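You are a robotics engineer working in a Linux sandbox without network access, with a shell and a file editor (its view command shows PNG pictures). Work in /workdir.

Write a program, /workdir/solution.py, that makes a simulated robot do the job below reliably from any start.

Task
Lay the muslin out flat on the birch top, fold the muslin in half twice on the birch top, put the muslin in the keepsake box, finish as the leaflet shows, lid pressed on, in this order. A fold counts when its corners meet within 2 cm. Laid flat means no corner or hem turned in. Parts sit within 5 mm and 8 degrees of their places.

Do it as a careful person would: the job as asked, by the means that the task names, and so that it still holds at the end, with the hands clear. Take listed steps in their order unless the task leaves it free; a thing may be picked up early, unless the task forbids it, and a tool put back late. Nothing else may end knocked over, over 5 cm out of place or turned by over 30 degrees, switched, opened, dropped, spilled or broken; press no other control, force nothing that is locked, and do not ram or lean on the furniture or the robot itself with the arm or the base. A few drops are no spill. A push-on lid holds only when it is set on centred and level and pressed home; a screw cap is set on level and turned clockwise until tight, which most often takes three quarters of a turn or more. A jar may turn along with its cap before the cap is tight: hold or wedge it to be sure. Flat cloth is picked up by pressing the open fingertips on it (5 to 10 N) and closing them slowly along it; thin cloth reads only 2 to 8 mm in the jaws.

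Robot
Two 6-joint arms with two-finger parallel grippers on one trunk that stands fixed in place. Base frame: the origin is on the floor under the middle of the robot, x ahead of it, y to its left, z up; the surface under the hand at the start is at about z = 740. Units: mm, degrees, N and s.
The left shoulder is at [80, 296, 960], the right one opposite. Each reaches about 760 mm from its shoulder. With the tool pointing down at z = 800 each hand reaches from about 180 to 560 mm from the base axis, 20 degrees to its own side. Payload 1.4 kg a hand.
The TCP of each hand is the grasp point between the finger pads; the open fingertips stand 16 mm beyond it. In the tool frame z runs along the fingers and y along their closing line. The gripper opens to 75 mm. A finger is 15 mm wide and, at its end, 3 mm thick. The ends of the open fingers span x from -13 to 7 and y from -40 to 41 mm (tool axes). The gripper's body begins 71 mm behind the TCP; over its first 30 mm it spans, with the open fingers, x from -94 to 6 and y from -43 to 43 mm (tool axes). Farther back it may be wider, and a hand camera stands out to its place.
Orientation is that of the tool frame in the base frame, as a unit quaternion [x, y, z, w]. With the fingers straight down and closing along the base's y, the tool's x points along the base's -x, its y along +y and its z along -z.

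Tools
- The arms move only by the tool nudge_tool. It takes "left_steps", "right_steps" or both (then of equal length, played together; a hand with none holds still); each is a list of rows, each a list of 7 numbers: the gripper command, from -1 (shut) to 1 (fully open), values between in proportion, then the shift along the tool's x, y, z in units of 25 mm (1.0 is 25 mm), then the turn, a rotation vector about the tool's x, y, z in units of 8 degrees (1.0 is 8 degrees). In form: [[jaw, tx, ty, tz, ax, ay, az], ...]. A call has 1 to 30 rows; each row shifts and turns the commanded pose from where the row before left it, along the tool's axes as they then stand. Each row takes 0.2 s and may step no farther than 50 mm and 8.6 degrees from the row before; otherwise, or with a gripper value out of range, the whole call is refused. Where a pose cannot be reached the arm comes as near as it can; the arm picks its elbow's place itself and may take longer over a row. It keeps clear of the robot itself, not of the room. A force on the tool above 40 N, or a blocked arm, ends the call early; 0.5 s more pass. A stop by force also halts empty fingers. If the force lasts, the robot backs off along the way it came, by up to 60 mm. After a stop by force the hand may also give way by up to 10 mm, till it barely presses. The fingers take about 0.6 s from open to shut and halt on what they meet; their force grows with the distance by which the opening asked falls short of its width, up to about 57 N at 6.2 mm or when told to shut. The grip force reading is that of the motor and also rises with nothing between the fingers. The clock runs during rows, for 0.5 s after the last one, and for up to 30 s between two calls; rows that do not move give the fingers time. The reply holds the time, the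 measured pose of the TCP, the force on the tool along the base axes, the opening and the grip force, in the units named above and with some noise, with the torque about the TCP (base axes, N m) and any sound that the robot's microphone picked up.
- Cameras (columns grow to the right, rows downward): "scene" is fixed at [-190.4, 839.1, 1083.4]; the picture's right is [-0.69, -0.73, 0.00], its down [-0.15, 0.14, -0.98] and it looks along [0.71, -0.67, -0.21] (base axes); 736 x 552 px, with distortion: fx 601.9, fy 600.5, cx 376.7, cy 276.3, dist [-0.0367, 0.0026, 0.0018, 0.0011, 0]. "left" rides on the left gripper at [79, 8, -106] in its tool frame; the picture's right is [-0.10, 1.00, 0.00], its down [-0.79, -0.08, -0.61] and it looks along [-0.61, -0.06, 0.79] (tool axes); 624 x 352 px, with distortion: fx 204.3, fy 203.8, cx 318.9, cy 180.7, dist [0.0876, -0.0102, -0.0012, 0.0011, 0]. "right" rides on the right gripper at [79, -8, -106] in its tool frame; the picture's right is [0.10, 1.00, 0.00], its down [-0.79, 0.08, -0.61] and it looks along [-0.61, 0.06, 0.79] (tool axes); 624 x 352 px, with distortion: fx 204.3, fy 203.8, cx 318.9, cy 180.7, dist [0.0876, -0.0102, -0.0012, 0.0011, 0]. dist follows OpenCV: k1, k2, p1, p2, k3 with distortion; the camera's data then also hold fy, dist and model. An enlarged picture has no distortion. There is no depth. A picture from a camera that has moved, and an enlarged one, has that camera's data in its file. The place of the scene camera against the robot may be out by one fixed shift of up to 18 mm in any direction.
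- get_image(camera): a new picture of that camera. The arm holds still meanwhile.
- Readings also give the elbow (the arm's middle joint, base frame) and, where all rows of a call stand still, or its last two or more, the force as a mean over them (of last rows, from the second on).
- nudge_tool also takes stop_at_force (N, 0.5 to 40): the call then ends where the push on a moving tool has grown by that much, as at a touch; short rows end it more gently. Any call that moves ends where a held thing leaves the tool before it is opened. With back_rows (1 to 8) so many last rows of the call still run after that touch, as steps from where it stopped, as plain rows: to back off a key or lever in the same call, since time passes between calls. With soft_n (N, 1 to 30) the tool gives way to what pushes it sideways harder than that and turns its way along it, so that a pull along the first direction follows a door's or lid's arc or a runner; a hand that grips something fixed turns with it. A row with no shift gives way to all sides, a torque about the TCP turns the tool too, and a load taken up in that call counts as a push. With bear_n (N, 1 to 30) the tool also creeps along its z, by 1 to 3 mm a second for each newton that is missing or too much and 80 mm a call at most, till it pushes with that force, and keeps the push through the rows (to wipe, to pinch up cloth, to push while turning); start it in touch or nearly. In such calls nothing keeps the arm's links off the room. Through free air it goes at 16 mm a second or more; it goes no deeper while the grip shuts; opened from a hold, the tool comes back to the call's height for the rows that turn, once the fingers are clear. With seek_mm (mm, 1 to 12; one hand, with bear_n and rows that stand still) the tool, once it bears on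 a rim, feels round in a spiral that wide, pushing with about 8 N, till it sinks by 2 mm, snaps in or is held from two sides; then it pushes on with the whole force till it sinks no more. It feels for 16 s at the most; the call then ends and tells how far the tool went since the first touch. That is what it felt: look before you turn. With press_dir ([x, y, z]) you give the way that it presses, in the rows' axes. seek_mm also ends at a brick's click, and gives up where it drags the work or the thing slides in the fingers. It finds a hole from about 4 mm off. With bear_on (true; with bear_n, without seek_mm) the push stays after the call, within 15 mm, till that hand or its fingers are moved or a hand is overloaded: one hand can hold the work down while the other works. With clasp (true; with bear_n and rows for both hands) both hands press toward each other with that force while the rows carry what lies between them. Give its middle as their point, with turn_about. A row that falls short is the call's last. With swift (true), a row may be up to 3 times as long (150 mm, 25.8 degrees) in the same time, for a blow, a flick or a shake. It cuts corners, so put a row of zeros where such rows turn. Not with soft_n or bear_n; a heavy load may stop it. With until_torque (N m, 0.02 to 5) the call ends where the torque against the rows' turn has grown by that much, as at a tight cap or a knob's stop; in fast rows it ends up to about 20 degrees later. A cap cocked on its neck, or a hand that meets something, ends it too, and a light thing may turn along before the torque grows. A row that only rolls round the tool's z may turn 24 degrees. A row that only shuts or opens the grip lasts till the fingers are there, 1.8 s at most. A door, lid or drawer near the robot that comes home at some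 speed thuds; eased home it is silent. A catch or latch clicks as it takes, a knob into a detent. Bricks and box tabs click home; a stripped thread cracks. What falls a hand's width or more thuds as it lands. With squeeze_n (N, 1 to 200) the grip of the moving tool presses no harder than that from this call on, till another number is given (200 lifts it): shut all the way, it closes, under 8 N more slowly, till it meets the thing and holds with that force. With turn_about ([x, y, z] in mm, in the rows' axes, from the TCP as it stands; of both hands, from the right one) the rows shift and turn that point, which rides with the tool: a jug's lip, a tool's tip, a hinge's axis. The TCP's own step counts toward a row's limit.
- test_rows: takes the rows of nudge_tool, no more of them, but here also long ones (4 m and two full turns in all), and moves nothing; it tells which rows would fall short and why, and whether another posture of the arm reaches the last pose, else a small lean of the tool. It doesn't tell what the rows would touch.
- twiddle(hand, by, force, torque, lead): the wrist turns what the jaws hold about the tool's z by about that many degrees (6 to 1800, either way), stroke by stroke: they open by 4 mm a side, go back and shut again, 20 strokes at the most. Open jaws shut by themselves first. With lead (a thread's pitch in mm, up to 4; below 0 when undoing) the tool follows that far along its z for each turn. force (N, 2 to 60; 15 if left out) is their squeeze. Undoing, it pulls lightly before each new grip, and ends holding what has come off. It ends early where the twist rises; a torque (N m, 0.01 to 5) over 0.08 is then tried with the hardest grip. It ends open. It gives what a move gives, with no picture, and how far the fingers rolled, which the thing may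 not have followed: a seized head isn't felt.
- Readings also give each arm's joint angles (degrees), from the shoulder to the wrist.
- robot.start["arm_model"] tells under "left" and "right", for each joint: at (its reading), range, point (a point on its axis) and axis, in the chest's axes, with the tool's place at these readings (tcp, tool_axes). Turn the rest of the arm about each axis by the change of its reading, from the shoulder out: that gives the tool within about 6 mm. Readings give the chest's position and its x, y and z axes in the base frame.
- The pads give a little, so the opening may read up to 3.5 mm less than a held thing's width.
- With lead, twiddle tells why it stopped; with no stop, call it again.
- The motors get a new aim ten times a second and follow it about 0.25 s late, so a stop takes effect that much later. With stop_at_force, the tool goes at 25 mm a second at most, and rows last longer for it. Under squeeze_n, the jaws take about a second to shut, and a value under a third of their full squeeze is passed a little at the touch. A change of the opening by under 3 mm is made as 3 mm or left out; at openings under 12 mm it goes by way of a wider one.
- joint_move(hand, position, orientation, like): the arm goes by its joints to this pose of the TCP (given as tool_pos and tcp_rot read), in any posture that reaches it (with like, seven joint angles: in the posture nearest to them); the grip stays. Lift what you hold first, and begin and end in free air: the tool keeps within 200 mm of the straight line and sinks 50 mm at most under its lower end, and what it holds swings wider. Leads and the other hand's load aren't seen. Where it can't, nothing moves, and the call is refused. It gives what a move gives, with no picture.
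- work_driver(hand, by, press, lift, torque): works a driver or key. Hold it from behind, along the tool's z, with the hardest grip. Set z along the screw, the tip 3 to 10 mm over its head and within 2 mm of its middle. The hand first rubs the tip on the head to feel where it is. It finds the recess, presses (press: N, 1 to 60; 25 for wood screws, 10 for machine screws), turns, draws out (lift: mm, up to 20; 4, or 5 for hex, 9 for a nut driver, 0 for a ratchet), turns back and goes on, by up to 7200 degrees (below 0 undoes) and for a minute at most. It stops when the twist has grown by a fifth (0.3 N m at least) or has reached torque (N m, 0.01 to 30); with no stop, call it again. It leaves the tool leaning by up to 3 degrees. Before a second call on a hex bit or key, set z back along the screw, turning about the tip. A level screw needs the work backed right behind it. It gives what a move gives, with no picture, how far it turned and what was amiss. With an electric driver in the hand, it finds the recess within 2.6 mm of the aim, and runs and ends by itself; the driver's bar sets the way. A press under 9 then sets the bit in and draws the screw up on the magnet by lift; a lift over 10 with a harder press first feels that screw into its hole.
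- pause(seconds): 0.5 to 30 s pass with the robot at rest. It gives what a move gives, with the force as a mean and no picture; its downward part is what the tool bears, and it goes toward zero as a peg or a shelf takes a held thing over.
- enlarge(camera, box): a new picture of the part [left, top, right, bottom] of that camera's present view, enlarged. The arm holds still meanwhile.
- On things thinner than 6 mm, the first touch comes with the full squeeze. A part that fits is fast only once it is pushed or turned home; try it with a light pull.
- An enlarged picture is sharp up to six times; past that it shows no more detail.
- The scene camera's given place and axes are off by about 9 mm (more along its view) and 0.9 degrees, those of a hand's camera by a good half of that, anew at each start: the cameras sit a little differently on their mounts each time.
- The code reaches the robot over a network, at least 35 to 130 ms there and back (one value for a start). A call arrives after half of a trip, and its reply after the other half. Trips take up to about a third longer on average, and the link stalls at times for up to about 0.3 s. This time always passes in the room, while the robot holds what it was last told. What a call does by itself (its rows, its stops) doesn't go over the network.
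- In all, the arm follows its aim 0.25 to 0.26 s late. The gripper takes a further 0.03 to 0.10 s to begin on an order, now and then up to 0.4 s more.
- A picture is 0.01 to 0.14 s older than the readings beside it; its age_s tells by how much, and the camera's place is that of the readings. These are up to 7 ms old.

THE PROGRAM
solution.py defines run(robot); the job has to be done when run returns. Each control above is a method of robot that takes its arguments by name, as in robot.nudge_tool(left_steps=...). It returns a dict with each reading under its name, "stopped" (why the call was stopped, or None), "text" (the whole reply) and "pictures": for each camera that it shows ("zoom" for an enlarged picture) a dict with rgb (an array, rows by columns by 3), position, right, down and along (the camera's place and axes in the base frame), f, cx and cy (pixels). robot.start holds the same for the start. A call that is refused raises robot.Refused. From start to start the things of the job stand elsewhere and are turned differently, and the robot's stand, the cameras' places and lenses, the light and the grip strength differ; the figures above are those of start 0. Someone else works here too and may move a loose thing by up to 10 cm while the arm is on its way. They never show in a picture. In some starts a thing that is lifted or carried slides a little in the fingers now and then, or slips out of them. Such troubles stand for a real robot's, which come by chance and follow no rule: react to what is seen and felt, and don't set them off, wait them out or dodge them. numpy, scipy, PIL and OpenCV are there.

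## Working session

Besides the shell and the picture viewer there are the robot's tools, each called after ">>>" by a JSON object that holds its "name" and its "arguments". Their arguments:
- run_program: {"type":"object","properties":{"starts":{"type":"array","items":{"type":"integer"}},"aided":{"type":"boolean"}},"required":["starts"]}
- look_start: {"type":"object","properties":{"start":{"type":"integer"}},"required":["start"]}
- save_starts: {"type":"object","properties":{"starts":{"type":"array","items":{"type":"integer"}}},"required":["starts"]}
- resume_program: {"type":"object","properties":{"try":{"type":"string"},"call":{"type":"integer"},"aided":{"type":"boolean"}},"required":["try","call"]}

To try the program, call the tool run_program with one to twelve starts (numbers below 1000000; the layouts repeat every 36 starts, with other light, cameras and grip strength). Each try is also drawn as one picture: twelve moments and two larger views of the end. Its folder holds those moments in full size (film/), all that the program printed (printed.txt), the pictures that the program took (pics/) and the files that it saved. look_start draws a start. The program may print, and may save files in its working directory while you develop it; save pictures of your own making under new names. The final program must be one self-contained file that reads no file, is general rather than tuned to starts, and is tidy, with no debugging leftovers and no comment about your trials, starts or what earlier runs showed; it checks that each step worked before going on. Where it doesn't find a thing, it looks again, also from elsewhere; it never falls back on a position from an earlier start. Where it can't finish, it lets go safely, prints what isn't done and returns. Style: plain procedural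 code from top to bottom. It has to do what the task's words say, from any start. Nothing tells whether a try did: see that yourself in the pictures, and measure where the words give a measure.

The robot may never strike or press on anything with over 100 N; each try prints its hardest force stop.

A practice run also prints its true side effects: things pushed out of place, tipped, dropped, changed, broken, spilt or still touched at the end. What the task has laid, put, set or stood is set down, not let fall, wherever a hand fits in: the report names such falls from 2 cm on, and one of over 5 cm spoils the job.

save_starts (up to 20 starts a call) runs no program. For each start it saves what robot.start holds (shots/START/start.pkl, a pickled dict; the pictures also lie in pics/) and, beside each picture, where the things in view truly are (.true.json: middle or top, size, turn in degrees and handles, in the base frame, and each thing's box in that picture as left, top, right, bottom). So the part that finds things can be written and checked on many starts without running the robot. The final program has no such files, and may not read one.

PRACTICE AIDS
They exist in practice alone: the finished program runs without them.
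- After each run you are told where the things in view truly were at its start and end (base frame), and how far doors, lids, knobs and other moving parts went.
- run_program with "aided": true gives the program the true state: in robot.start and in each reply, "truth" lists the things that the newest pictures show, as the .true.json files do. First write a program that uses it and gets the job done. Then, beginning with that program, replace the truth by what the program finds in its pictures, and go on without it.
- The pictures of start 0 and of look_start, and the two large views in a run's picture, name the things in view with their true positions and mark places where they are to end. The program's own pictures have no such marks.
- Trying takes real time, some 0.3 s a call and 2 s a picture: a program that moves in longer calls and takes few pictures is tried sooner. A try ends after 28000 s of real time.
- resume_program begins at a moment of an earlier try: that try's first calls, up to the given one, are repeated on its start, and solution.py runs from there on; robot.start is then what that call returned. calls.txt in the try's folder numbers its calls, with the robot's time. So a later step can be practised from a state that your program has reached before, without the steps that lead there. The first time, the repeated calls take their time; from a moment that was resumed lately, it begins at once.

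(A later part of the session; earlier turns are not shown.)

```bash
cd /workdir; cat src/p4_parts.py src/p6_job.py
```

```text
# ---------------------------------------------------------------- finding the parts

STANDING = (10, 10, 2, 4, 4, 10)                    # how far a pose may be off: shifts and turns
FALLEN = (15, 15, 12, 15, 15, 15)
LEVEL = (15, 15, .7, .1, .1, 10)
IN_HAND = (4, 4, 3, 5, 5, 5)


def over(name, points, margin=0.):
    """Which points lie within a thing's outline, seen from above."""
    return np.all(abs((points - THINGS[name][0]) @ THINGS[name][1])[..., :2] < np.divide(SIZE[name][:2], 2) + margin, -1)


def resting_heights(name, points):
    """About how high a thing would stand at these points."""
    if name == 'box':
        return np.full(points.shape[:-1], TABLE)
    in_box = {'lid': 62, 'tray': 38}.get(name) or np.where('tray' in THINGS and over('tray', points), 44, 14)
    return TABLE + np.where(over('box', points), in_box, 3)


def roundness(view, pixels, radius):
    """How well the picture's edges run round each point of a grid, at that many cells from it."""
    slopes = [np.gradient(cv2.GaussianBlur(np.log(sample(view['rgb'][..., i], pixels) + .1), (0, 0), .6)) for i in (0, 2)]
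    field = sum((a + 1j * b) ** 2 for a, b in slopes) / (sum(a * a + b * b for a, b in slopes) + .002)
    local = ground((0, 0), (24, 24), 0, 1)[..., :2] @ [1, 1j]
    ring = (abs(abs(local) - radius) < .8) * np.exp(2j * np.angle(local))
    return sum(cv2.filter2D(part(field), -1, part(ring) / abs(ring).sum()) for part in (np.real, np.imag))


def search(name, views, target):
    """The pose in which a thing best explains the views, best near target, and how well (up to 1)."""
    size, step, own = np.array(SIZE[name]), 6. if COLOUR[name] == 'blue' else 2.5, COLOUR[name]
    grid = ground(target if name == 'box' else STATE['home'][0] + [55, -320, 0], (430, 970), TABLE, step)
    grid[..., 2] = resting_heights(name, grid)
    pixels = [project(view, grid + size[2] * (.5 if name == 'brick' else .95) * Z) for view in views]
    others = {'blue': ['wood'], 'red': ['wood', 'white', 'blue', 'green']}.get(own, ['wood', 'blue', 'green', 'red'])
    votes = np.array([np.where(sample(colour(view, own), at) > 0, 1, -1 * np.any(
        [sample(colour(view, hue), at) > 0 for hue in others], 0)) for view, at in zip(views, pixels)])
    evidence = np.float32(votes.sum(0) / np.maximum(abs(votes).sum(0), 1))
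    alike = {'box': 'lid', 'lid': 'box', 'tin': 'tray'}.get(name)
    if alike and not over('box', THINGS['tray' if name == 'tin' else 'lid'][0], 108 * (name != 'tin')):
        evidence[over(alike, grid)] = 0
    local, matches = ground((0, 0), [2 * step * np.ceil(size.max() * .75 / step + 6)] * 2, 0, step), {}
    for yaw in range(0, SYMMETRY[name], 6 if size.max() > 100 else 15):
        beyond = np.max((abs(local @ turn(yaw * Z)) - size / 2)[..., :2], -1) + step * (name == 'tin')
        inside, ring = beyond < 0, (beyond > 2 * step) & (beyond < 5 * step)
        pattern = np.float32(inside / inside.sum() - ring / ring.sum()) / 2
        matches[yaw] = cv2.filter2D(evidence, -1, pattern, borderType=cv2.BORDER_CONSTANT)
    if name == 'tin':
        rings = [cv2.dilate(roundness(view, at, size[0] / 2 / step), np.ones((3, 3))) for view, at in zip(views, pixels)]
        matches[0] = np.where(over('box', grid), np.mean(rings, 0) * (evidence > 0) * .8, matches[0])
    unlikely = np.maximum(distance(grid, target) - 120, 0) / 700
    yaw = max(matches, key=lambda yaw: np.max(matches[yaw] - unlikely))
    best = np.argmax(matches[yaw] - unlikely)
    return (grid.reshape(-1, 3)[best], turn(wrap(yaw, SYMMETRY[name]) * Z)), matches[yaw].flat[best]


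def fit(name, views, pose, spread, reaches=(9, 7, 5, 3, 3)):
    """Moves a pose until the thing's outline lies on its borders, in the last view's frame. None if they don't bear it out."""
    spread = np.r_[spread, .4, 1.5 * np.tile(BACKLASH, len(views) - 1)]
    x = np.zeros(len(spread))

    def eyes(x):
        return [camera(view, None, play) for view, play in zip(views, [*x[7:].reshape(-1, 6), 0])]

    def view_gaps(x):
        return [gaps(view, part, nudged(pose, x), eye) + x[6] for view, part, eye in zip(views, seen, eyes(x))]

    for reach in reaches:
        seen = [seen_borders(view, name, nudged(pose, x), eye, reach) for view, eye in zip(views, eyes(x))]
        x = improve(lambda x: (np.concatenate(view_gaps(x)), x / spread), x, reach / 5)
    counts = [np.sum(abs(gap) < 1.2) for gap in view_gaps(x)]
    STATE['fit'] = [int(c) for c in counts], [len(g) for g in view_gaps(x)], round(float(x[6]), 2)
    return nudged(pose, x) if counts[-1] >= 18 and min(counts) >= 8 and sum(counts) >= 20 * len(views) else None


def look(hand, target, yaw, back=135):
    """A picture, taken facing about along yaw, that shows the target just short of the fingertips."""
    tries = [(splay, pitch, roll) for splay in range(-45, 46, 15) for pitch in range(-32, 50, 8) for roll in (0, 12, 24)]
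    for splay, pitch, roll in sorted(tries, key=lambda option: np.dot(np.square(option), (1, 1, 2))):
        rotation = downward(yaw + splay, pitch, -roll)
        pose = target - rotation @ [25 - back / 3, 0, back], rotation
        if reachable(hand, pose, 5) and clear(pose, 75, 20):
            move(hand, pose, jaw=75, rest=2)
            break
    return picture(hand)


def doubt(name, pose):
    return LEVEL if name == 'box' else FALLEN if over('box', pose[0], SIZE[name][1] / 2) else STANDING


def recognise(name, views, target):
    pose, match = search(name, views, target)
    STATE['match'] = match
    guesses = [(pose[0], turn(yaw * Z) @ pose[1]) for yaw in range(0, 180, 45 if name == 'brick' else 180) if match > .5]
    if name != 'box' and name in THINGS and over('box', THINGS[name][0]):
        guesses.append(THINGS[name])
    fits = list(filter(None, (fit(name, views, guess, doubt(name, guess)) for guess in guesses)))
    if fits:
        THINGS[name] = max(fits, key=lambda pose: sum(len(seen_borders(view, name, pose, camera(view), 2)[0]) for view in views))
    return bool(fits)


def locate(hand, name):
    """Looks for a thing where it was last seen and then all over the hand's side. Gives the views that show it."""
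    home = STATE['home'][0]
    places = [(THINGS[name][0] + SIZE[name][2] / 2 * Z, 200 if COLOUR[name] == 'blue' else 135)] if name in THINGS else []
    places += [(home + [x, y, 0], 200) for y in {'left': (-260, 0), 'right': (-620, -340)}[hand] for x in (180, 30)]
    for target, back in places:
        views = [look(hand, target, azimuth(hand, target) / 2 + splay, back) for splay in (-20, 20)]
        if recognise(name, views, target):
            return views
    return None


# ---------------------------------------------------------------- carrying the parts

GRIPS = {                                           # how high the fingers end; the thing's width at each yaw of the hand
    'tray': (7, {0: 49.3, 180: 49.3}), 'brick': (13, {0: 25, 90: 45, 180: 25, 270: 45}),
    'tin': (12, dict.fromkeys(range(0, 360, 15), 41)), 'lid': (27, dict.fromkeys(range(0, 360, 15), 27.5))}


def upright(pose):
    return pose[0], turn(bearing(pose[1][:, 0]) * Z)


def facing(rotation):
    return bearing(rotation[:, 1]) - 90


def grasp_options(hand, name, final):
    """Ways of taking a thing, each with a cost: the hand's pose, the thing's width there, and the opening."""
    (height, widths), (position, rotation) = GRIPS[name], THINGS[name]
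    for side, width in widths.items():
        yaw = bearing(rotation[:, 0]) + side
        away, crosswise = wrap(yaw - azimuth(hand, position)), width > min(widths.values())
        if abs(away) > 115 or final and crosswise:
            continue
        ends = placed(height * Z, THINGS[name]) - 8 * (name == 'tray') * heading(yaw)
        cost = 400 * crosswise + (wrap(yaw) if final else away / 2) ** 2 / 10
        for pitch in range(-40, 41, 5):
            for roll in (0, -8, 8, -16, 16, -24, 24):
                axes = downward(yaw, pitch, roll)
                for room, extra in ((26, 0), (14, 300)):
                    yield cost + extra + pitch ** 2 + 6 * roll ** 2, (ends - axes @ [0, 0, FINGERTIP], axes), width, min(width + room, 75)


def plan(hand, name, goal, final):
    """A way of taking a thing, and the thing's pose at the goal, that the arm reaches with room to spare."""
    start = upright(THINGS[name])
    period = SYMMETRY[name] if final or COLOUR[name] in ('blue', 'white') else 15

    def free(pose, jaw):
        return reachable(hand, pose, 5) and reachable(hand, (pose[0] + 45 * Z, pose[1]), 2) and clear(pose, jaw, 3, name)

    for _, grasp, width, jaw in sorted(grasp_options(hand, name, final), key=lambda option: option[0]):
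        if free(grasp, jaw):
            spins = [goal[1] @ turn(k * Z) @ start[1].T for k in range(0, 360, period)]
            spin = min(spins, key=lambda spin: abs(wrap(facing(spin @ grasp[1]) - (not final) * azimuth(hand, goal[0]) / 2)))
            end = goal[0] + spin @ (grasp[0] - start[0]), spin @ grasp[1]
            if reachable(hand, end, 5) if final else free(end, jaw):
                return grasp, width, jaw, (goal[0], spin @ start[1])
    return None


def lower(hand, pose, beyond=0.):
    """Lowers the hand in short steps to that pose, or beyond it, till it is held up. Gives how much too high it stays."""
    before = where(hand)[0][2], aimed(hand)[0][2]
    while aimed(hand)[0][2] > before[1] - 13:
        z = where(hand)[0][2]
        rest = z - pose[0][2] + beyond
        step = min(rest, np.clip(rest - 30, 4, 12))
        if rest < 1.5 or not move(hand, corrected(hand, (at_height(pose[0], z - step), pose[1])), step=8):
            break
        if where(hand)[0][2] < before[0] - 2:
            before = where(hand)[0][2], aimed(hand)[0][2]
    return where(hand)[0][2] - pose[0][2]


def holds(hand):
    return JAW[hand] == 0 and abs(opening(hand) + 1 - STATE['width']) < 4.5


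def note_grasp(hand, pose):
    position, rotation = where(hand)
    STATE['grasp'] = rotation.T @ (pose[0] - position), rotation.T @ pose[1]


def in_hand(hand):
    """Where the held thing is."""
    pose = where(hand)
    return placed(STATE['grasp'][0], pose), pose[1] @ STATE['grasp'][1]


def hand_for(pose, above=0.):
    """The hand's pose that brings the held thing to that pose, or so far above it."""
    rotation = pose[1] @ STATE['grasp'][1].T
    return pose[0] + above * Z - rotation @ STATE['grasp'][0], rotation


def release(hand, room):
    """Stops pressing, opens the fingers by that much beyond the thing's width, and lifts them off it."""
    if aimed(hand)[0][2] < where(hand)[0][2] - 4:
        move(hand, where(hand), step=12)
    grip([hand], min(STATE['width'] + room, 75))
    lift([hand], 30, step=10)
    lift([hand], 60)


def take(hand, name, goal, final=False):
    """Finds a thing and takes it. Gives the pose that it is to have at the goal, or None."""
    views = locate(hand, name)
    way = views and plan(hand, name, goal, final)
    if not way:
        return None
    grasp, _, jaw, _ = way
    move(hand, raised(hand, grasp, 100), raised(hand, grasp, 50), jaw=jaw, rest=2)
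    seen = fit(name, views + [picture(hand)], THINGS[name], doubt(name, THINGS[name]), (5, 3, 3))
    if not seen:
        return None
    THINGS[name] = seen
    grasp, STATE['width'], jaw, goal = plan(hand, name, goal, final) or way
    move(hand, raised(hand, grasp, 50), raised(hand, grasp, 30), step=20, jaw=jaw)
    if lower(hand, grasp) < 5:
        grip([hand], 0)
        note_grasp(hand, upright(seen))
    if holds(hand):
        return goal
    release(hand, jaw - STATE['width'])
    return None


def carry(hand, name, *poses):
    """Moves the hand through these poses. False, with the hand lifted, if the thing has slipped out of it."""
    for pose in poses:
        move(hand, leaning(hand, *pose), step=22)
        position, rotation = upright(in_hand(hand))
        THINGS[name] = at_height(position, resting_heights(name, position)), rotation
        if not holds(hand):
            release(hand, 20)
            return False
    return True


def set_down(hand, name, goal):
    """Carries the held thing low over the table to that pose and sets it down."""
    height = 90 if over('box', THINGS[name][0], SIZE[name][1] / 2) else 42
    up = at_height(aimed(hand)[0], hand_for(goal, height)[0][2]), aimed(hand)[1]
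    if not carry(hand, name, up, hand_for(goal, height), hand_for(goal, 18)):
        return False
    lower(hand, hand_for(goal), 12)
    release(hand, 20)
    THINGS[name] = goal
    return True


def bring(name, spot):
    """Sets a thing down at that spot, with the hand on its side or else with the other one."""
    for attempt in range(7):
        hand = HANDS[bool(THINGS[name][0][1] < STATE['middle'][1] + 50) != (attempt % 3 == 2)]
        goal = take(hand, name, (spot, np.eye(3)))
        done = goal and set_down(hand, name, goal)
        park(hand)
        if done:
            return
    raise RuntimeError(f'the {name} could not be moved')


# ---------------------------------------------------------------- packing

SEATS = {'tray': (70.8, 0, 36), 'tin': (69.5, 0, 39.5), 'brick': (69, 81.2, 39.5), 'lid': (0, 0, 55)}
HOVER = {'tray': 48, 'tin': 30, 'brick': 30, 'lid': 42}


def seat(name, like=None):
    """A part's place in the box, turned as nearly like that pose as its symmetry allows."""
    yaw = wrap(bearing(THINGS['box'][1][:, 0]), 90)
    spin = 0 if like is None else bearing(like[1][:, 0]) - yaw
    position = placed(SEATS[name], (THINGS['box'][0], turn(yaw * Z)))
    return position, turn((yaw + spin - wrap(spin, SYMMETRY[name])) * Z)


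def look_at_held(name):
    """Notes from a picture how the held part truly sits in the hand. Gives that view."""
    view = picture('left')
    seen = fit(name, [view], in_hand('left'), IN_HAND)
    if seen:
        note_grasp('left', seen)
    say('    held', bool(seen), STATE['fit'], STATE['grasp'][0])
    return view


def insert(name, goal):
    """Lines the held part up over its place and lowers it. True if it has come down all the way."""
    for _ in range(4):
        home_in({'left': hand_for(goal, HOVER[name])}, .8, 2)
        THINGS['box'] = fit('box', [look_at_held(name)], THINGS['box'], (1.5, 4, .5, .1, .1, 1)) or THINGS['box']
        goal = seat(name, goal)
        say('   off', in_hand('left')[0] - goal[0], turn_vector(in_hand('left')[1] @ goal[1].T), 'box', STATE['fit'], THINGS['box'][0])
        if np.all(abs(in_hand('left')[0] - goal[0])[:2] < [2, .6]) or not holds('left'):
            break
    short = 4 * (name == 'brick')                   # the fingers don't fit into the brick's compartment
    high = holds('left') and lower('left', hand_for(goal, short), 0 if short else 10)
    say('   lowered', high, in_hand('left')[0] - goal[0]); picture('left'); report(name)
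    return holds('left') and -7 < high < 3.5


def hook_lid(goal):
    """Lowers the tilted lid's near right corner past the box's, draws it against the box, and levels it there."""
    def hand_at(across, height, tilt):
        return hand_for((goal[0] + [across, across, height], turn(tilt * unit(X - Y)) @ goal[1]))

    move('left', hand_at(-6, 42, 5))
    home_in({'left': hand_at(-6, 42, 5)}, 2, 2)
    look_at_held('lid')
    lower('left', hand_at(-6, 19, 5))
    say('   hook', in_hand('left')[0] - goal[0], turn_vector(in_hand('left')[1] @ goal[1].T)); picture('left'); report('lid')
    for way in ((-2, 19, 5), (2, 19, 5), (5, 19, 5), (6, 16, 4), (7, 13, 2.5), (8, 10, 1), (9, 7, 0), (9, 4, 0)):
        move('left', corrected('left', hand_at(*way)), step=8)
        say('    way', way, in_hand('left')[0] - goal[0], turn_vector(in_hand('left')[1] @ goal[1].T))
    high = holds('left') and lower('left', (at_height(where('left')[0], hand_at(0, 0, 0)[0][2]), hand_at(0, 0, 0)[1]), 10)
    say('   lowered', high, in_hand('left')[0] - goal[0]); picture('left'); report('lid')
    THINGS['box'] = at_height(in_hand('left')[0], TABLE), THINGS['box'][1]
    return holds('left') and high < 2


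def press_home():
    """Pushes the held lid down, harder and harder, until it snaps on."""
    for _ in range(8):
        if STATE['snapped'] or not shift('left', -8 * Z, step=8, rest=1):
            break
    say('   pressed', where('left')[0] - aimed('left')[0], STATE['reply']['left_wrist_force'])
    return STATE['snapped']


def seated(name):
    """Whether the part is seen to sit in its place."""
    views = [look('left', seat(name)[0] + SIZE[name][2] * Z, yaw, 170 if name == 'lid' else 120) for yaw in (-25, 15)]
    THINGS['box'] = fit('box', views, THINGS['box'], LEVEL) or THINGS['box']
    goal = seat(name)
    seen = fit(name, views, goal, (3, 3, 4, 6, 6, 4), (6, 4, 3, 3))
    say('   seated?', STATE['fit'], seen and (seen[0] - goal[0], turn_vector(seen[1] @ goal[1].T))); report(name, 'PACKED')
    THINGS[name] = seen or goal
    return bool(seen) and np.linalg.norm(seen[0] - goal[0]) < 5 and np.linalg.norm(turn_vector(seen[1] @ goal[1].T)) < 7


def pack(name):
    """Takes a part with the left hand and sets it in its place. True if it then sits there."""
    goal = take('left', name, seat(name), True)
    if not goal:
        return False
    hover = hand_for(goal, 97 - SEATS[name][2])
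    if not carry('left', name, raised('left', aimed('left'), 25)):
        return False
    look_at_held(name)
    beside = hover[0] + (placed([0, -125 - SIZE[name][1] / 2, 0], THINGS['box']) - goal[0])[1] * Y
    if not carry('left', name, (beside, hover[1]), hover):
        return False
    for _ in range(3):
        if not carry('left', name, hand_for(goal, HOVER[name])):
            return False
        if hook_lid(goal) and press_home() if name == 'lid' else insert(name, goal):
            release('left', 6)
            return seated(name) and (name != 'lid' or STATE['snapped'])
    if holds('left'):
        set_down('left', name, (STATE['middle'], goal[1]))
    return False


def put_in_place(name):
    for _ in range(6):
        if distance(THINGS[name][0], STATE['middle']) > 40:
            bring(name, STATE['middle'])
        locate('left', 'box')
        done = pack(name) or over('box', THINGS[name][0]) and name != 'lid' and seated(name)
        park('left')
        if done:
            return
    raise RuntimeError(f'the {name} is not in its place')


# ---------------------------------------------------------------- the job

def slide_box(spot):
    """Draws the box along the table to that spot by its right wall."""
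    for attempt in range(4):
        if not locate('left', 'box'):
            break
        position, rotation = THINGS['box'] = THINGS['box'][0], seat('lid')[1]
        if distance(position, spot) < 12 and abs(bearing(rotation[:, 0])) < 4:
            park('left')
            return
        far = distance(shoulder('left'), spot) > 450
        grasp = pitched('left', placed([-10, -102, 52], THINGS['box']), bearing(rotation[:, 0]), 12 * far)
        move('left', raised('left', grasp, 100), raised('left', grasp, 40), jaw=30)
        if lower('left', grasp) < 8:
            grip(['left'], 0)
            note_grasp('left', THINGS['box'])
            goal = hand_for((spot, np.eye(3)))
            move('left', corrected('left', goal, 1), step=15)
            home_in({'left': goal}, 3, 2)
            THINGS['box'] = upright((at_height(in_hand('left')[0], TABLE), in_hand('left')[1]))
            grip(['left'], 30)
        lift(['left'], 60)
    raise RuntimeError('the box could not be moved')


def clear_lane():
    """Moves the lid to the right and the box to the left, which leaves room for the muslin between them."""
    home = STATE['home'][0]
    STATE['middle'] = np.array([max(home[0] - 25, 320), max(home[1] - 315, -20), TABLE])
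    for name in ('tray', 'tin', 'brick'):
        if not locate('right', name):
            raise RuntimeError(f'the {name} was not found')
    x = max(home[0] - 65, 265)
    y = max([home[1] - 560] + [THINGS[name][0][1] + 148 for name in ('tin', 'brick') if THINGS[name][0][0] < x + 146])
    bring('lid', np.array([x, y, TABLE + 5]))
    tray_end = placed([[x, y, 0] for x in (-28, 28) for y in (-100, 100)], THINGS['tray'])[:, 1].max()
    STATE['lane'] = np.array([max(home[0] - 105, 255), max(home[1] - 225, tray_end + 170), TABLE])
    slide_box(home + [160, 245, 0])


def stowed():
    """Whether the muslin is seen to lie within the box."""
    views = [look('left', placed([-20, 0, 10], THINGS['box']), yaw, 190) for yaw in (-25, 15)]
    edge = muslin_outline(views, THINGS['box'][0])
    return edge is not None and np.all(over('box', edge, 8))


def retrieve_muslin():
    """Takes the muslin by its top layer, wherever it lies on the left side, and lets it down in the lane."""
    for attempt in range(4):
        views = [look('left', spot, yaw, 190) for spot in (brink(80, -110), THINGS['box'][0]) for yaw in (-40, 25)]
        edge = muslin_outline(views, brink(80, -110))
        if edge is None or edge[:, 1].max() < lane(0, 260)[1]:
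            return
        for point, inward, _ in sorted(tips(views, edge), key=lambda tip: tip[0][1] - tip[0][0]):
            pose = single_pose('left', point + (30 + 10 * attempt) * inward, inward)
            if pose:
                if pinch({'left': pose}, True):
                    drop_in_lane('left')
                break


def pack_muslin():
    """Lays the muslin flat, folds it twice and puts it in the box. A step that spoils it sends it back to the start."""
    for attempt in range(6):
        if not fold_once(flatten(min(attempt, 1))):
            continue
        edge = see_muslin()[1]
        if not folded(edge, 1, 0, 14):
            continue
        park('right')
        edge, yaw = fold_again(edge)
        if folded(edge, 2, yaw) and stow_muslin(edge, yaw) and stowed():
            return
        retrieve_muslin()
    raise RuntimeError('the muslin could not be folded and put in the box')


def withdraw():
    """Sets down whatever a hand holds, and takes both hands clear."""
    for hand in HANDS:
        if JAW[hand] == 0 and opening(hand) > 8:
            lower(hand, (at_height(where(hand)[0], TABLE + FINGERTIP), where(hand)[1]))
        grip([hand], 75)
        lift([hand], 100)
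        park(hand)


def run(robot):
    to_do = ['muslin', 'tray', 'tin', 'brick', 'lid']
    begin(robot)
    try:
        calibrate()
        STATE['home'] = THINGS['box']
        clear_lane()
        find_brink()
        pack_muslin()
        to_do.remove('muslin')
        slide_box(STATE['home'][0])
        while to_do:
            put_in_place(to_do[0])
            to_do.pop(0)
        print('Done: the muslin is folded, the box is packed and its lid is pressed on.')
    except (RuntimeError, robot.Refused) as trouble:
        print(f'Stopped, because {trouble}. Not in place: {", ".join(to_do) or "the box"}.')
        withdraw()
```

```bash
cd /workdir; cat dev/e67.py dev/x0.py dev/x1.py dev/x3.py dev/c5.py dev/c6.py dev/c7.py dev/dbg.py dev/st3.py
```

```text
DBG['extra'] = []
def true_corners(): return np.array(DBG['truth']['muslin']['own_corners'], float)
def note_uncurl(hand, spot, inward):
    C = true_corners(); i = np.argmin(distance(C, spot)); d = C[i] - ends_at(hand)
    say('   UNCURL', hand, i, 'open', opening(hand), 'ends z %.1f' % (ends_at(hand)[2] - 740), 'corner in %.0f up %.0f' % (d @ inward, d[2]))
def table_of(r):
    views, edge = r
    if is_square(edge):
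        C = true_corners(); pose, size = rectangle(edge); out = []
        for (end, h), (p, _, gap) in corners(edge).items():
            i = np.argmin(distance(C, p)); out.append('%d:%d,%d,%d(%.0f)' % (i, *np.round((C[i] - p) @ pose[1] * [-end, -SIDE[h], 1]), gap))
        say('   STATE', *out)
logged('see_muslin', table_of)
for n in ('retrieve_muslin', 'drag_muslin'): logged(n)
logged('stowed', lambda r: fold_error('stowed', THINGS['box'][1]))
class Late(Exception): pass
_send = send
def send(rows, **o):
    if STATE['reply']['time_s'] > LIMIT: raise Late()
    return _send(rows, **o)
LIMIT = 1000
def main(robot):
    global OFFSET
    OFFSET = variant([0, 27] * 6)
    STATE['reply'] = robot.start; say('variant', OFFSET)
    try: _run(robot)
    except Late: say('LATE')
STARTS = {-190.4: 0, -1076.1: 1, -183.2: 2, -150.0: 3, 141.5: 4, 91.3: 5, 145.1: 6, -69.2: 7, 124.0: 8, -431.3: 9, -166.3: 10, 167.9: 11, -263.1: 12, -59.2: 13, -333.3: 14, -29.3: 15, -257.6: 16, 33.6: 17, -447.9: 18, 11.2: 19, -254.6: 20, -1.5: 21, -322.0: 22, 37.2: 23, -107.8: 24, -93.2: 25, -201.4: 26, -19.9: 27, -260.4: 28, 120.2: 29, 113.9: 30, 21.8: 31, 89.6: 32, -731.4: 33, 38.0: 34, -196.0: 35}
def T(name): return np.array(DBG['truth'][name]['centre'])
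def variant(options):
    import os
    for i in range(len(options)):
        try: os.mkdir(f'/workdir/dev/q/{i}'); return options[i]
        except FileExistsError: pass
    return options[0]
def zoom_at(hand, p, half=40):
    v = picture(hand); u = project(v, np.array(p, float)); b = np.clip([u[0] - half, u[1] - half * .56, u[0] + half, u[1] + half * .56], 0, [623, 351, 623, 351])
    as_view(hand, STATE['robot'].enlarge(camera=hand, box=[int(x) for x in b])['pictures']['zoom']); DBG['views'][-1]['zoom'] = 1; del DBG['views'][-2]
NAMES = {'box': 'keepsake box', 'lid': 'keepsake lid', 'tray': 'little tray', 'tin': 'tooth tin', 'brick': 'toy brick'}
def report(name, tag='truth'):
    t = DBG['truth'].get(NAMES[name]); b = DBG['truth'].get('keepsake box')
    if t and b: say('   ', tag, name, np.array(t['centre']) - b['centre'], t['yaw'], t['tilt'], t['foot_top_z'], 'box', b['centre'], b['yaw'])
def off_truth(name):
    t = DBG['truth'].get(NAMES[name])
    if not t or name not in THINGS: return ''
    c = placed([0, 0, {'lid': 23.5}.get(name, SIZE[name][2] / 2)], THINGS[name])
    return f"err {c - t['centre']} yaw {wrap(bearing(THINGS[name][1][:, 0]) - t['yaw'] - 90, SYMMETRY[name]):.1f} tilt {np.degrees(np.arccos(THINGS[name][1][2, 2])):.0f}/{t['tilt']}"
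def logged(name, after=None):
    f = globals()[name]
    def g(*a, **k):
        r = f(*a, **k); (after or (lambda r, *a, **k: say(' ', name, '->', r if isinstance(r, (bool, type(None))) else '.', [x for x in a if isinstance(x, (str, tuple, bool, int, float, np.floating)) and np.isscalar(x)])))(r, *a, **k); return r
    globals()[name] = g
def slant(R):
    yaw = bearing(R[:, 1]) - 90; z = turn(-yaw * Z) @ R[:, 2]; return np.round([yaw, np.degrees(np.arcsin(z[0])), np.degrees(np.arcsin(z[1]))])
logged('recognise', lambda r, name, *a: say('  recognise', name, r, round(float(STATE['match']), 2), STATE.get('fit'), off_truth(name)))
logged('plan', lambda r, hand, name, *a: say('   plan', hand, name, r and (r[0][0], slant(r[0][1]), r[1:3]), off_truth(name), STATE.get('fit')))
logged('take', lambda r, hand, name, *a: say('  take', hand, name, bool(r), opening(hand), STATE.get('grasp', [0])[0]))
for n in ('set_down', 'pack'): logged(n)
def _seen(r):
    views, edge = r; STATE['n'] = STATE.get('n', -1) + 1; muslin('look %d' % STATE['n']); mark('look%d' % STATE['n'])
    try: g = ('gaps', np.array([c[2] for c in corners(edge).values()]).round(), 'off')
    except Exception: g = ()
    say('   area %.2f' % spread(edge), 'size', rectangle(edge)[1], *(g if is_square(edge) or folded(edge, 1, 0) or folded(edge, 2, 0) else ('tips', [(t[0][:2].round().astype(int).tolist(), round(float(t[2]), 1)) for t in tips(views, edge)])))
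    if DBG.get('meet'): meet(DBG.pop('meet'))
def grips(): return [(opening(h), STATE['reply'][h + '_grip_force']) for h in HANDS]
def meet(tag):
    if 'muslin' not in DBG['truth']: return
    C = np.array(DBG['truth']['muslin']['own_corners']); D = np.linalg.norm(C[:, None] - C, axis=-1); say('MEET', tag, D[np.triu_indices(4, 1)].round())
logged('see_muslin', _seen)
logged('pinch', lambda r, p, *a, **k: say('  pinch', r, grips(), *[(q[0].round(), round(bearing(-q[1][:, 0])), round(np.degrees(np.arccos(-q[1][2, 2])))) for q in p.values()]))
logged('hang', lambda r, *a: (say('  span %.0f' % span(), grips())))
logged('flatten', lambda r, *a: (say('FLAT'), mark('flat')))
logged('fold_once', lambda r, *a: (say('  fold_once ->', r), DBG.update(meet='once')))
logged('fold_again', lambda r, *a: (say('  fold_again ->', r[0] is not None and (rectangle(*r)[1], np.array([c[2] for c in corners(*r).values()]).round())), meet('twice'), mark('twice')))
logged('watch_muslin', lambda r, *a: (muslin('watch'), meet('watch')))
logged('stowed', lambda r, *a: (say('  stowed ->', r), muslin('in'), meet('stowed'), mark('stowed')))
logged('clear_lane', lambda r: mark('lane'))
logged('put_in_place', lambda r, name: (mark(name), say('DONE', name)))
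for n in ('shake_out', 'fetch_muslin', 'stow_muslin'): logged(n)
0 and logged('press_down', lambda r, hands: say('   pressed', [(round(where(h)[0][2] - 756), round(aimed(h)[0][2] - where(h)[0][2])) for h in hands]))

def fold_error(tag, axes):
    C = np.array(DBG['truth']['muslin']['own_corners']); say('ERR', tag, ((C - C.mean(0)) @ axes).round().astype(int).tolist())
logged('fold_again', lambda r, *a: 'axes' in DBG and fold_error('twice', DBG['axes']))
def ends_at(hand): return placed([0, 0, FINGERTIP], where(hand))
def closeup(hand, half=50): zoom_at(hand, ends_at(hand) + 8 * Z, half)
def note(hand, hem, u, t):
    c = (ends_at(hand) - hem) @ u; w = opening(hand); R = where(hand)[1]
    say('    ', t, 'outer %.1f inner %.1f w %.1f z %.1f aim-u %.1f aim-z %.1f slope %.1f' % (c - w / 2, c + w / 2, w, ends_at(hand)[2] - 740, (aimed(hand)[0] - where(hand)[0]) @ u, (aimed(hand)[0] - where(hand)[0])[2], np.degrees(np.arcsin((R[:, 1] * np.sign(R[:, 1] @ u))[2]))))
    if t in ('down', 'up') or t == 'close' and 20 < w < 29: closeup(hand, 70)


# ================= development layer
import pickle, time, traceback
np.set_printoptions(precision=1, suppress=True, linewidth=220)
DBG = {'views': [], 'calls': 0, 'truth': {}, 'marks': {}}
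def say(*a):
    if 'out' not in DBG: DBG['out'] = open('out.txt', 'w')
    print(f"[{DBG['calls']} t{STATE['reply']['time_s']:.0f}]", *a, file=DBG['out'], flush=True)
def callers(): return [f.name for f in traceback.extract_stack() if f.name not in ('<module>', 'run', 'main', 'call', 'callers', 'as_view', 'picture', '<listcomp>', 'play')][-5:]
class Proxy:
    def __init__(self, robot): self.robot = robot; self.start = robot.start; self.Refused = robot.Refused; self.note(robot.start)
    def note(self, r):
        if 'truth' in r: DBG['truth'].update({t['name']: t for t in r['truth']})
    def __getattr__(self, name):
        def call(**k):
            try: r = getattr(self.robot, name)(**k)
            except self.Refused as e: say('  REFUSED', name, str(e)[:200], callers()); raise
            DBG['calls'] += 1; self.note(r)
            if name in ('nudge_tool', 'joint_move', 'pause'):
                odd = [l[:230] for l in r['text'].split('\n') if not l.startswith(('left_', 'right_', 'chest', 'time_s', 'truth', 'head', 'stops so far')) and 'joints allow' not in l]
                if odd: say('  !!', name, odd, callers(), *[(h, joints(h, AIM[h]), np.array(r[h + '_joint angles'])) for h in HANDS if h + '_steps' in k])
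            return r
        return call
_as_view = as_view
def as_view(hand, shot):
    v = _as_view(hand, shot)
    DBG['views'].append(dict({k: w for k, w in v.items() if k != 'rgb'}, png=cv2.imencode('.png', shot['rgb'])[1], gain=BALANCE[hand], call=DBG['calls'],
        tag=callers(), truth=dict(DBG['truth']), things=dict(THINGS), jaw=JAW.get(hand), t=STATE['reply']['time_s']))
    return v
def muslin(tag=''):
    m = DBG['truth'].get('muslin', {})
    say(tag, 'muslin', ' '.join(f'({c[0]:.0f},{c[1]:.0f},{c[2] - 740:.0f})' for c in m.get('own_corners', [])), m.get('lies_open'), m.get('top_z'), {k: v for k, v in m.items() if 'fold' in k})
    return np.array(m.get('own_corners'))
def state(hand, tag=''):
    r = STATE['reply']; say(' ', tag, hand, where(hand)[0], 'aim', aimed(hand)[0], 'F', r.get(hand + '_mean force', r[hand + '_wrist_force']), 'w', opening(hand), r[hand + '_grip_force'])
def mark(name):
    DBG['marks'][name] = pickle.dumps(dict(call=DBG['calls'], AIM=AIM, JAW=JAW, ERROR=ERROR, THINGS=THINGS, BALANCE=BALANCE, MOUNT=MOUNT, STATE={k: v for k, v in STATE.items() if k not in ('robot', 'reply')})); say('MARK', name)
def restore(robot, blob):
    d = pickle.loads(blob); STATE.update(robot=robot, reply=robot.start)
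    for k in ('AIM', 'JAW', 'ERROR', 'THINGS', 'BALANCE', 'MOUNT', 'STATE'): globals()[k].update(d[k])
_run = run
def run(robot):
    t = time.time()
    try: main(Proxy(robot))
    except Exception: say(traceback.format_exc()); print('EXC', traceback.format_exc().split('\n')[-2])
    finally:
        say('end; real', round(time.time() - t))
        pickle.dump(dict(views=DBG['views'], error=ERROR, things=THINGS, mount=MOUNT, marks=DBG['marks'], state={k: v for k, v in STATE.items() if k not in ('robot', 'reply')}, extra=DBG.get('extra')), open('log.pkl', 'wb'))
import re,sys,glob
for f in sorted([f for r in sys.argv[1].split(',') for f in glob.glob(f'/workdir/runs/{int(r):03d}_start*/out.txt')],key=lambda f:int(f.split('start')[-1].split('/')[0])):
    s=f.split('start')[-1].split('/')[0]; o=[]
    for l in open(f):
        if '!!' in l: o.append('!'+('S' if 'left the' in l else 'F' if 'force' in l else 'R' if 'as far' in l or 'short' in l else '?'))
        elif ' look ' in l and 'muslin' in l: o.append(l.split('look ')[1].split()[0]+':'+l.split(') ')[-1].split()[0][1:])
        elif ' gaps ' in l: o.append('g'+l.split('gaps')[1].split('off')[0].replace('.','').replace('[ ','[').replace('  ',' ').strip().replace(' ',','))
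        elif 'take_end' in l: o.append(('T' if 'True' in l else 't')+('n' if ' -1 ' in l else 'f')+''.join(c for c,w in (('<','left'),('>','right')) if w in l))
        elif 'smooth_corner' in l: o.append('S'+('n' if '(-1' in l else 'f')+('<' if 'left' in l else '>'))
        elif 'fold_' in l or 'stow_' in l: o.append('F' if 'True' in l else 'f')
        elif 'variant' in l: o.append('('+l.split('variant ')[1].strip()+')')
        elif '  pinch False' in l: o.append('x')
        elif '  side' in l: o.append('s'+l.split()[-1][:-2])
        elif 'shake_out ->' in l: o.append(('L' if 'True' in l else 'l')+('-' if '[-1' in l else ''))
        elif 'pull_corner ->' in l: o.append(('C' if '-> True' in l else 'c')+('h' if 'True]' in l else ''))
        elif 'MEET' in l: o.append(l.split('MEET')[1].strip().replace('. ',' '))
        elif 'fetch' in l or 'FLAT' in l or 'Error' in l or 'fold_' in l: o.append(' '.join(l.split()[2:5]))
    print(s,' '.join(o))
```

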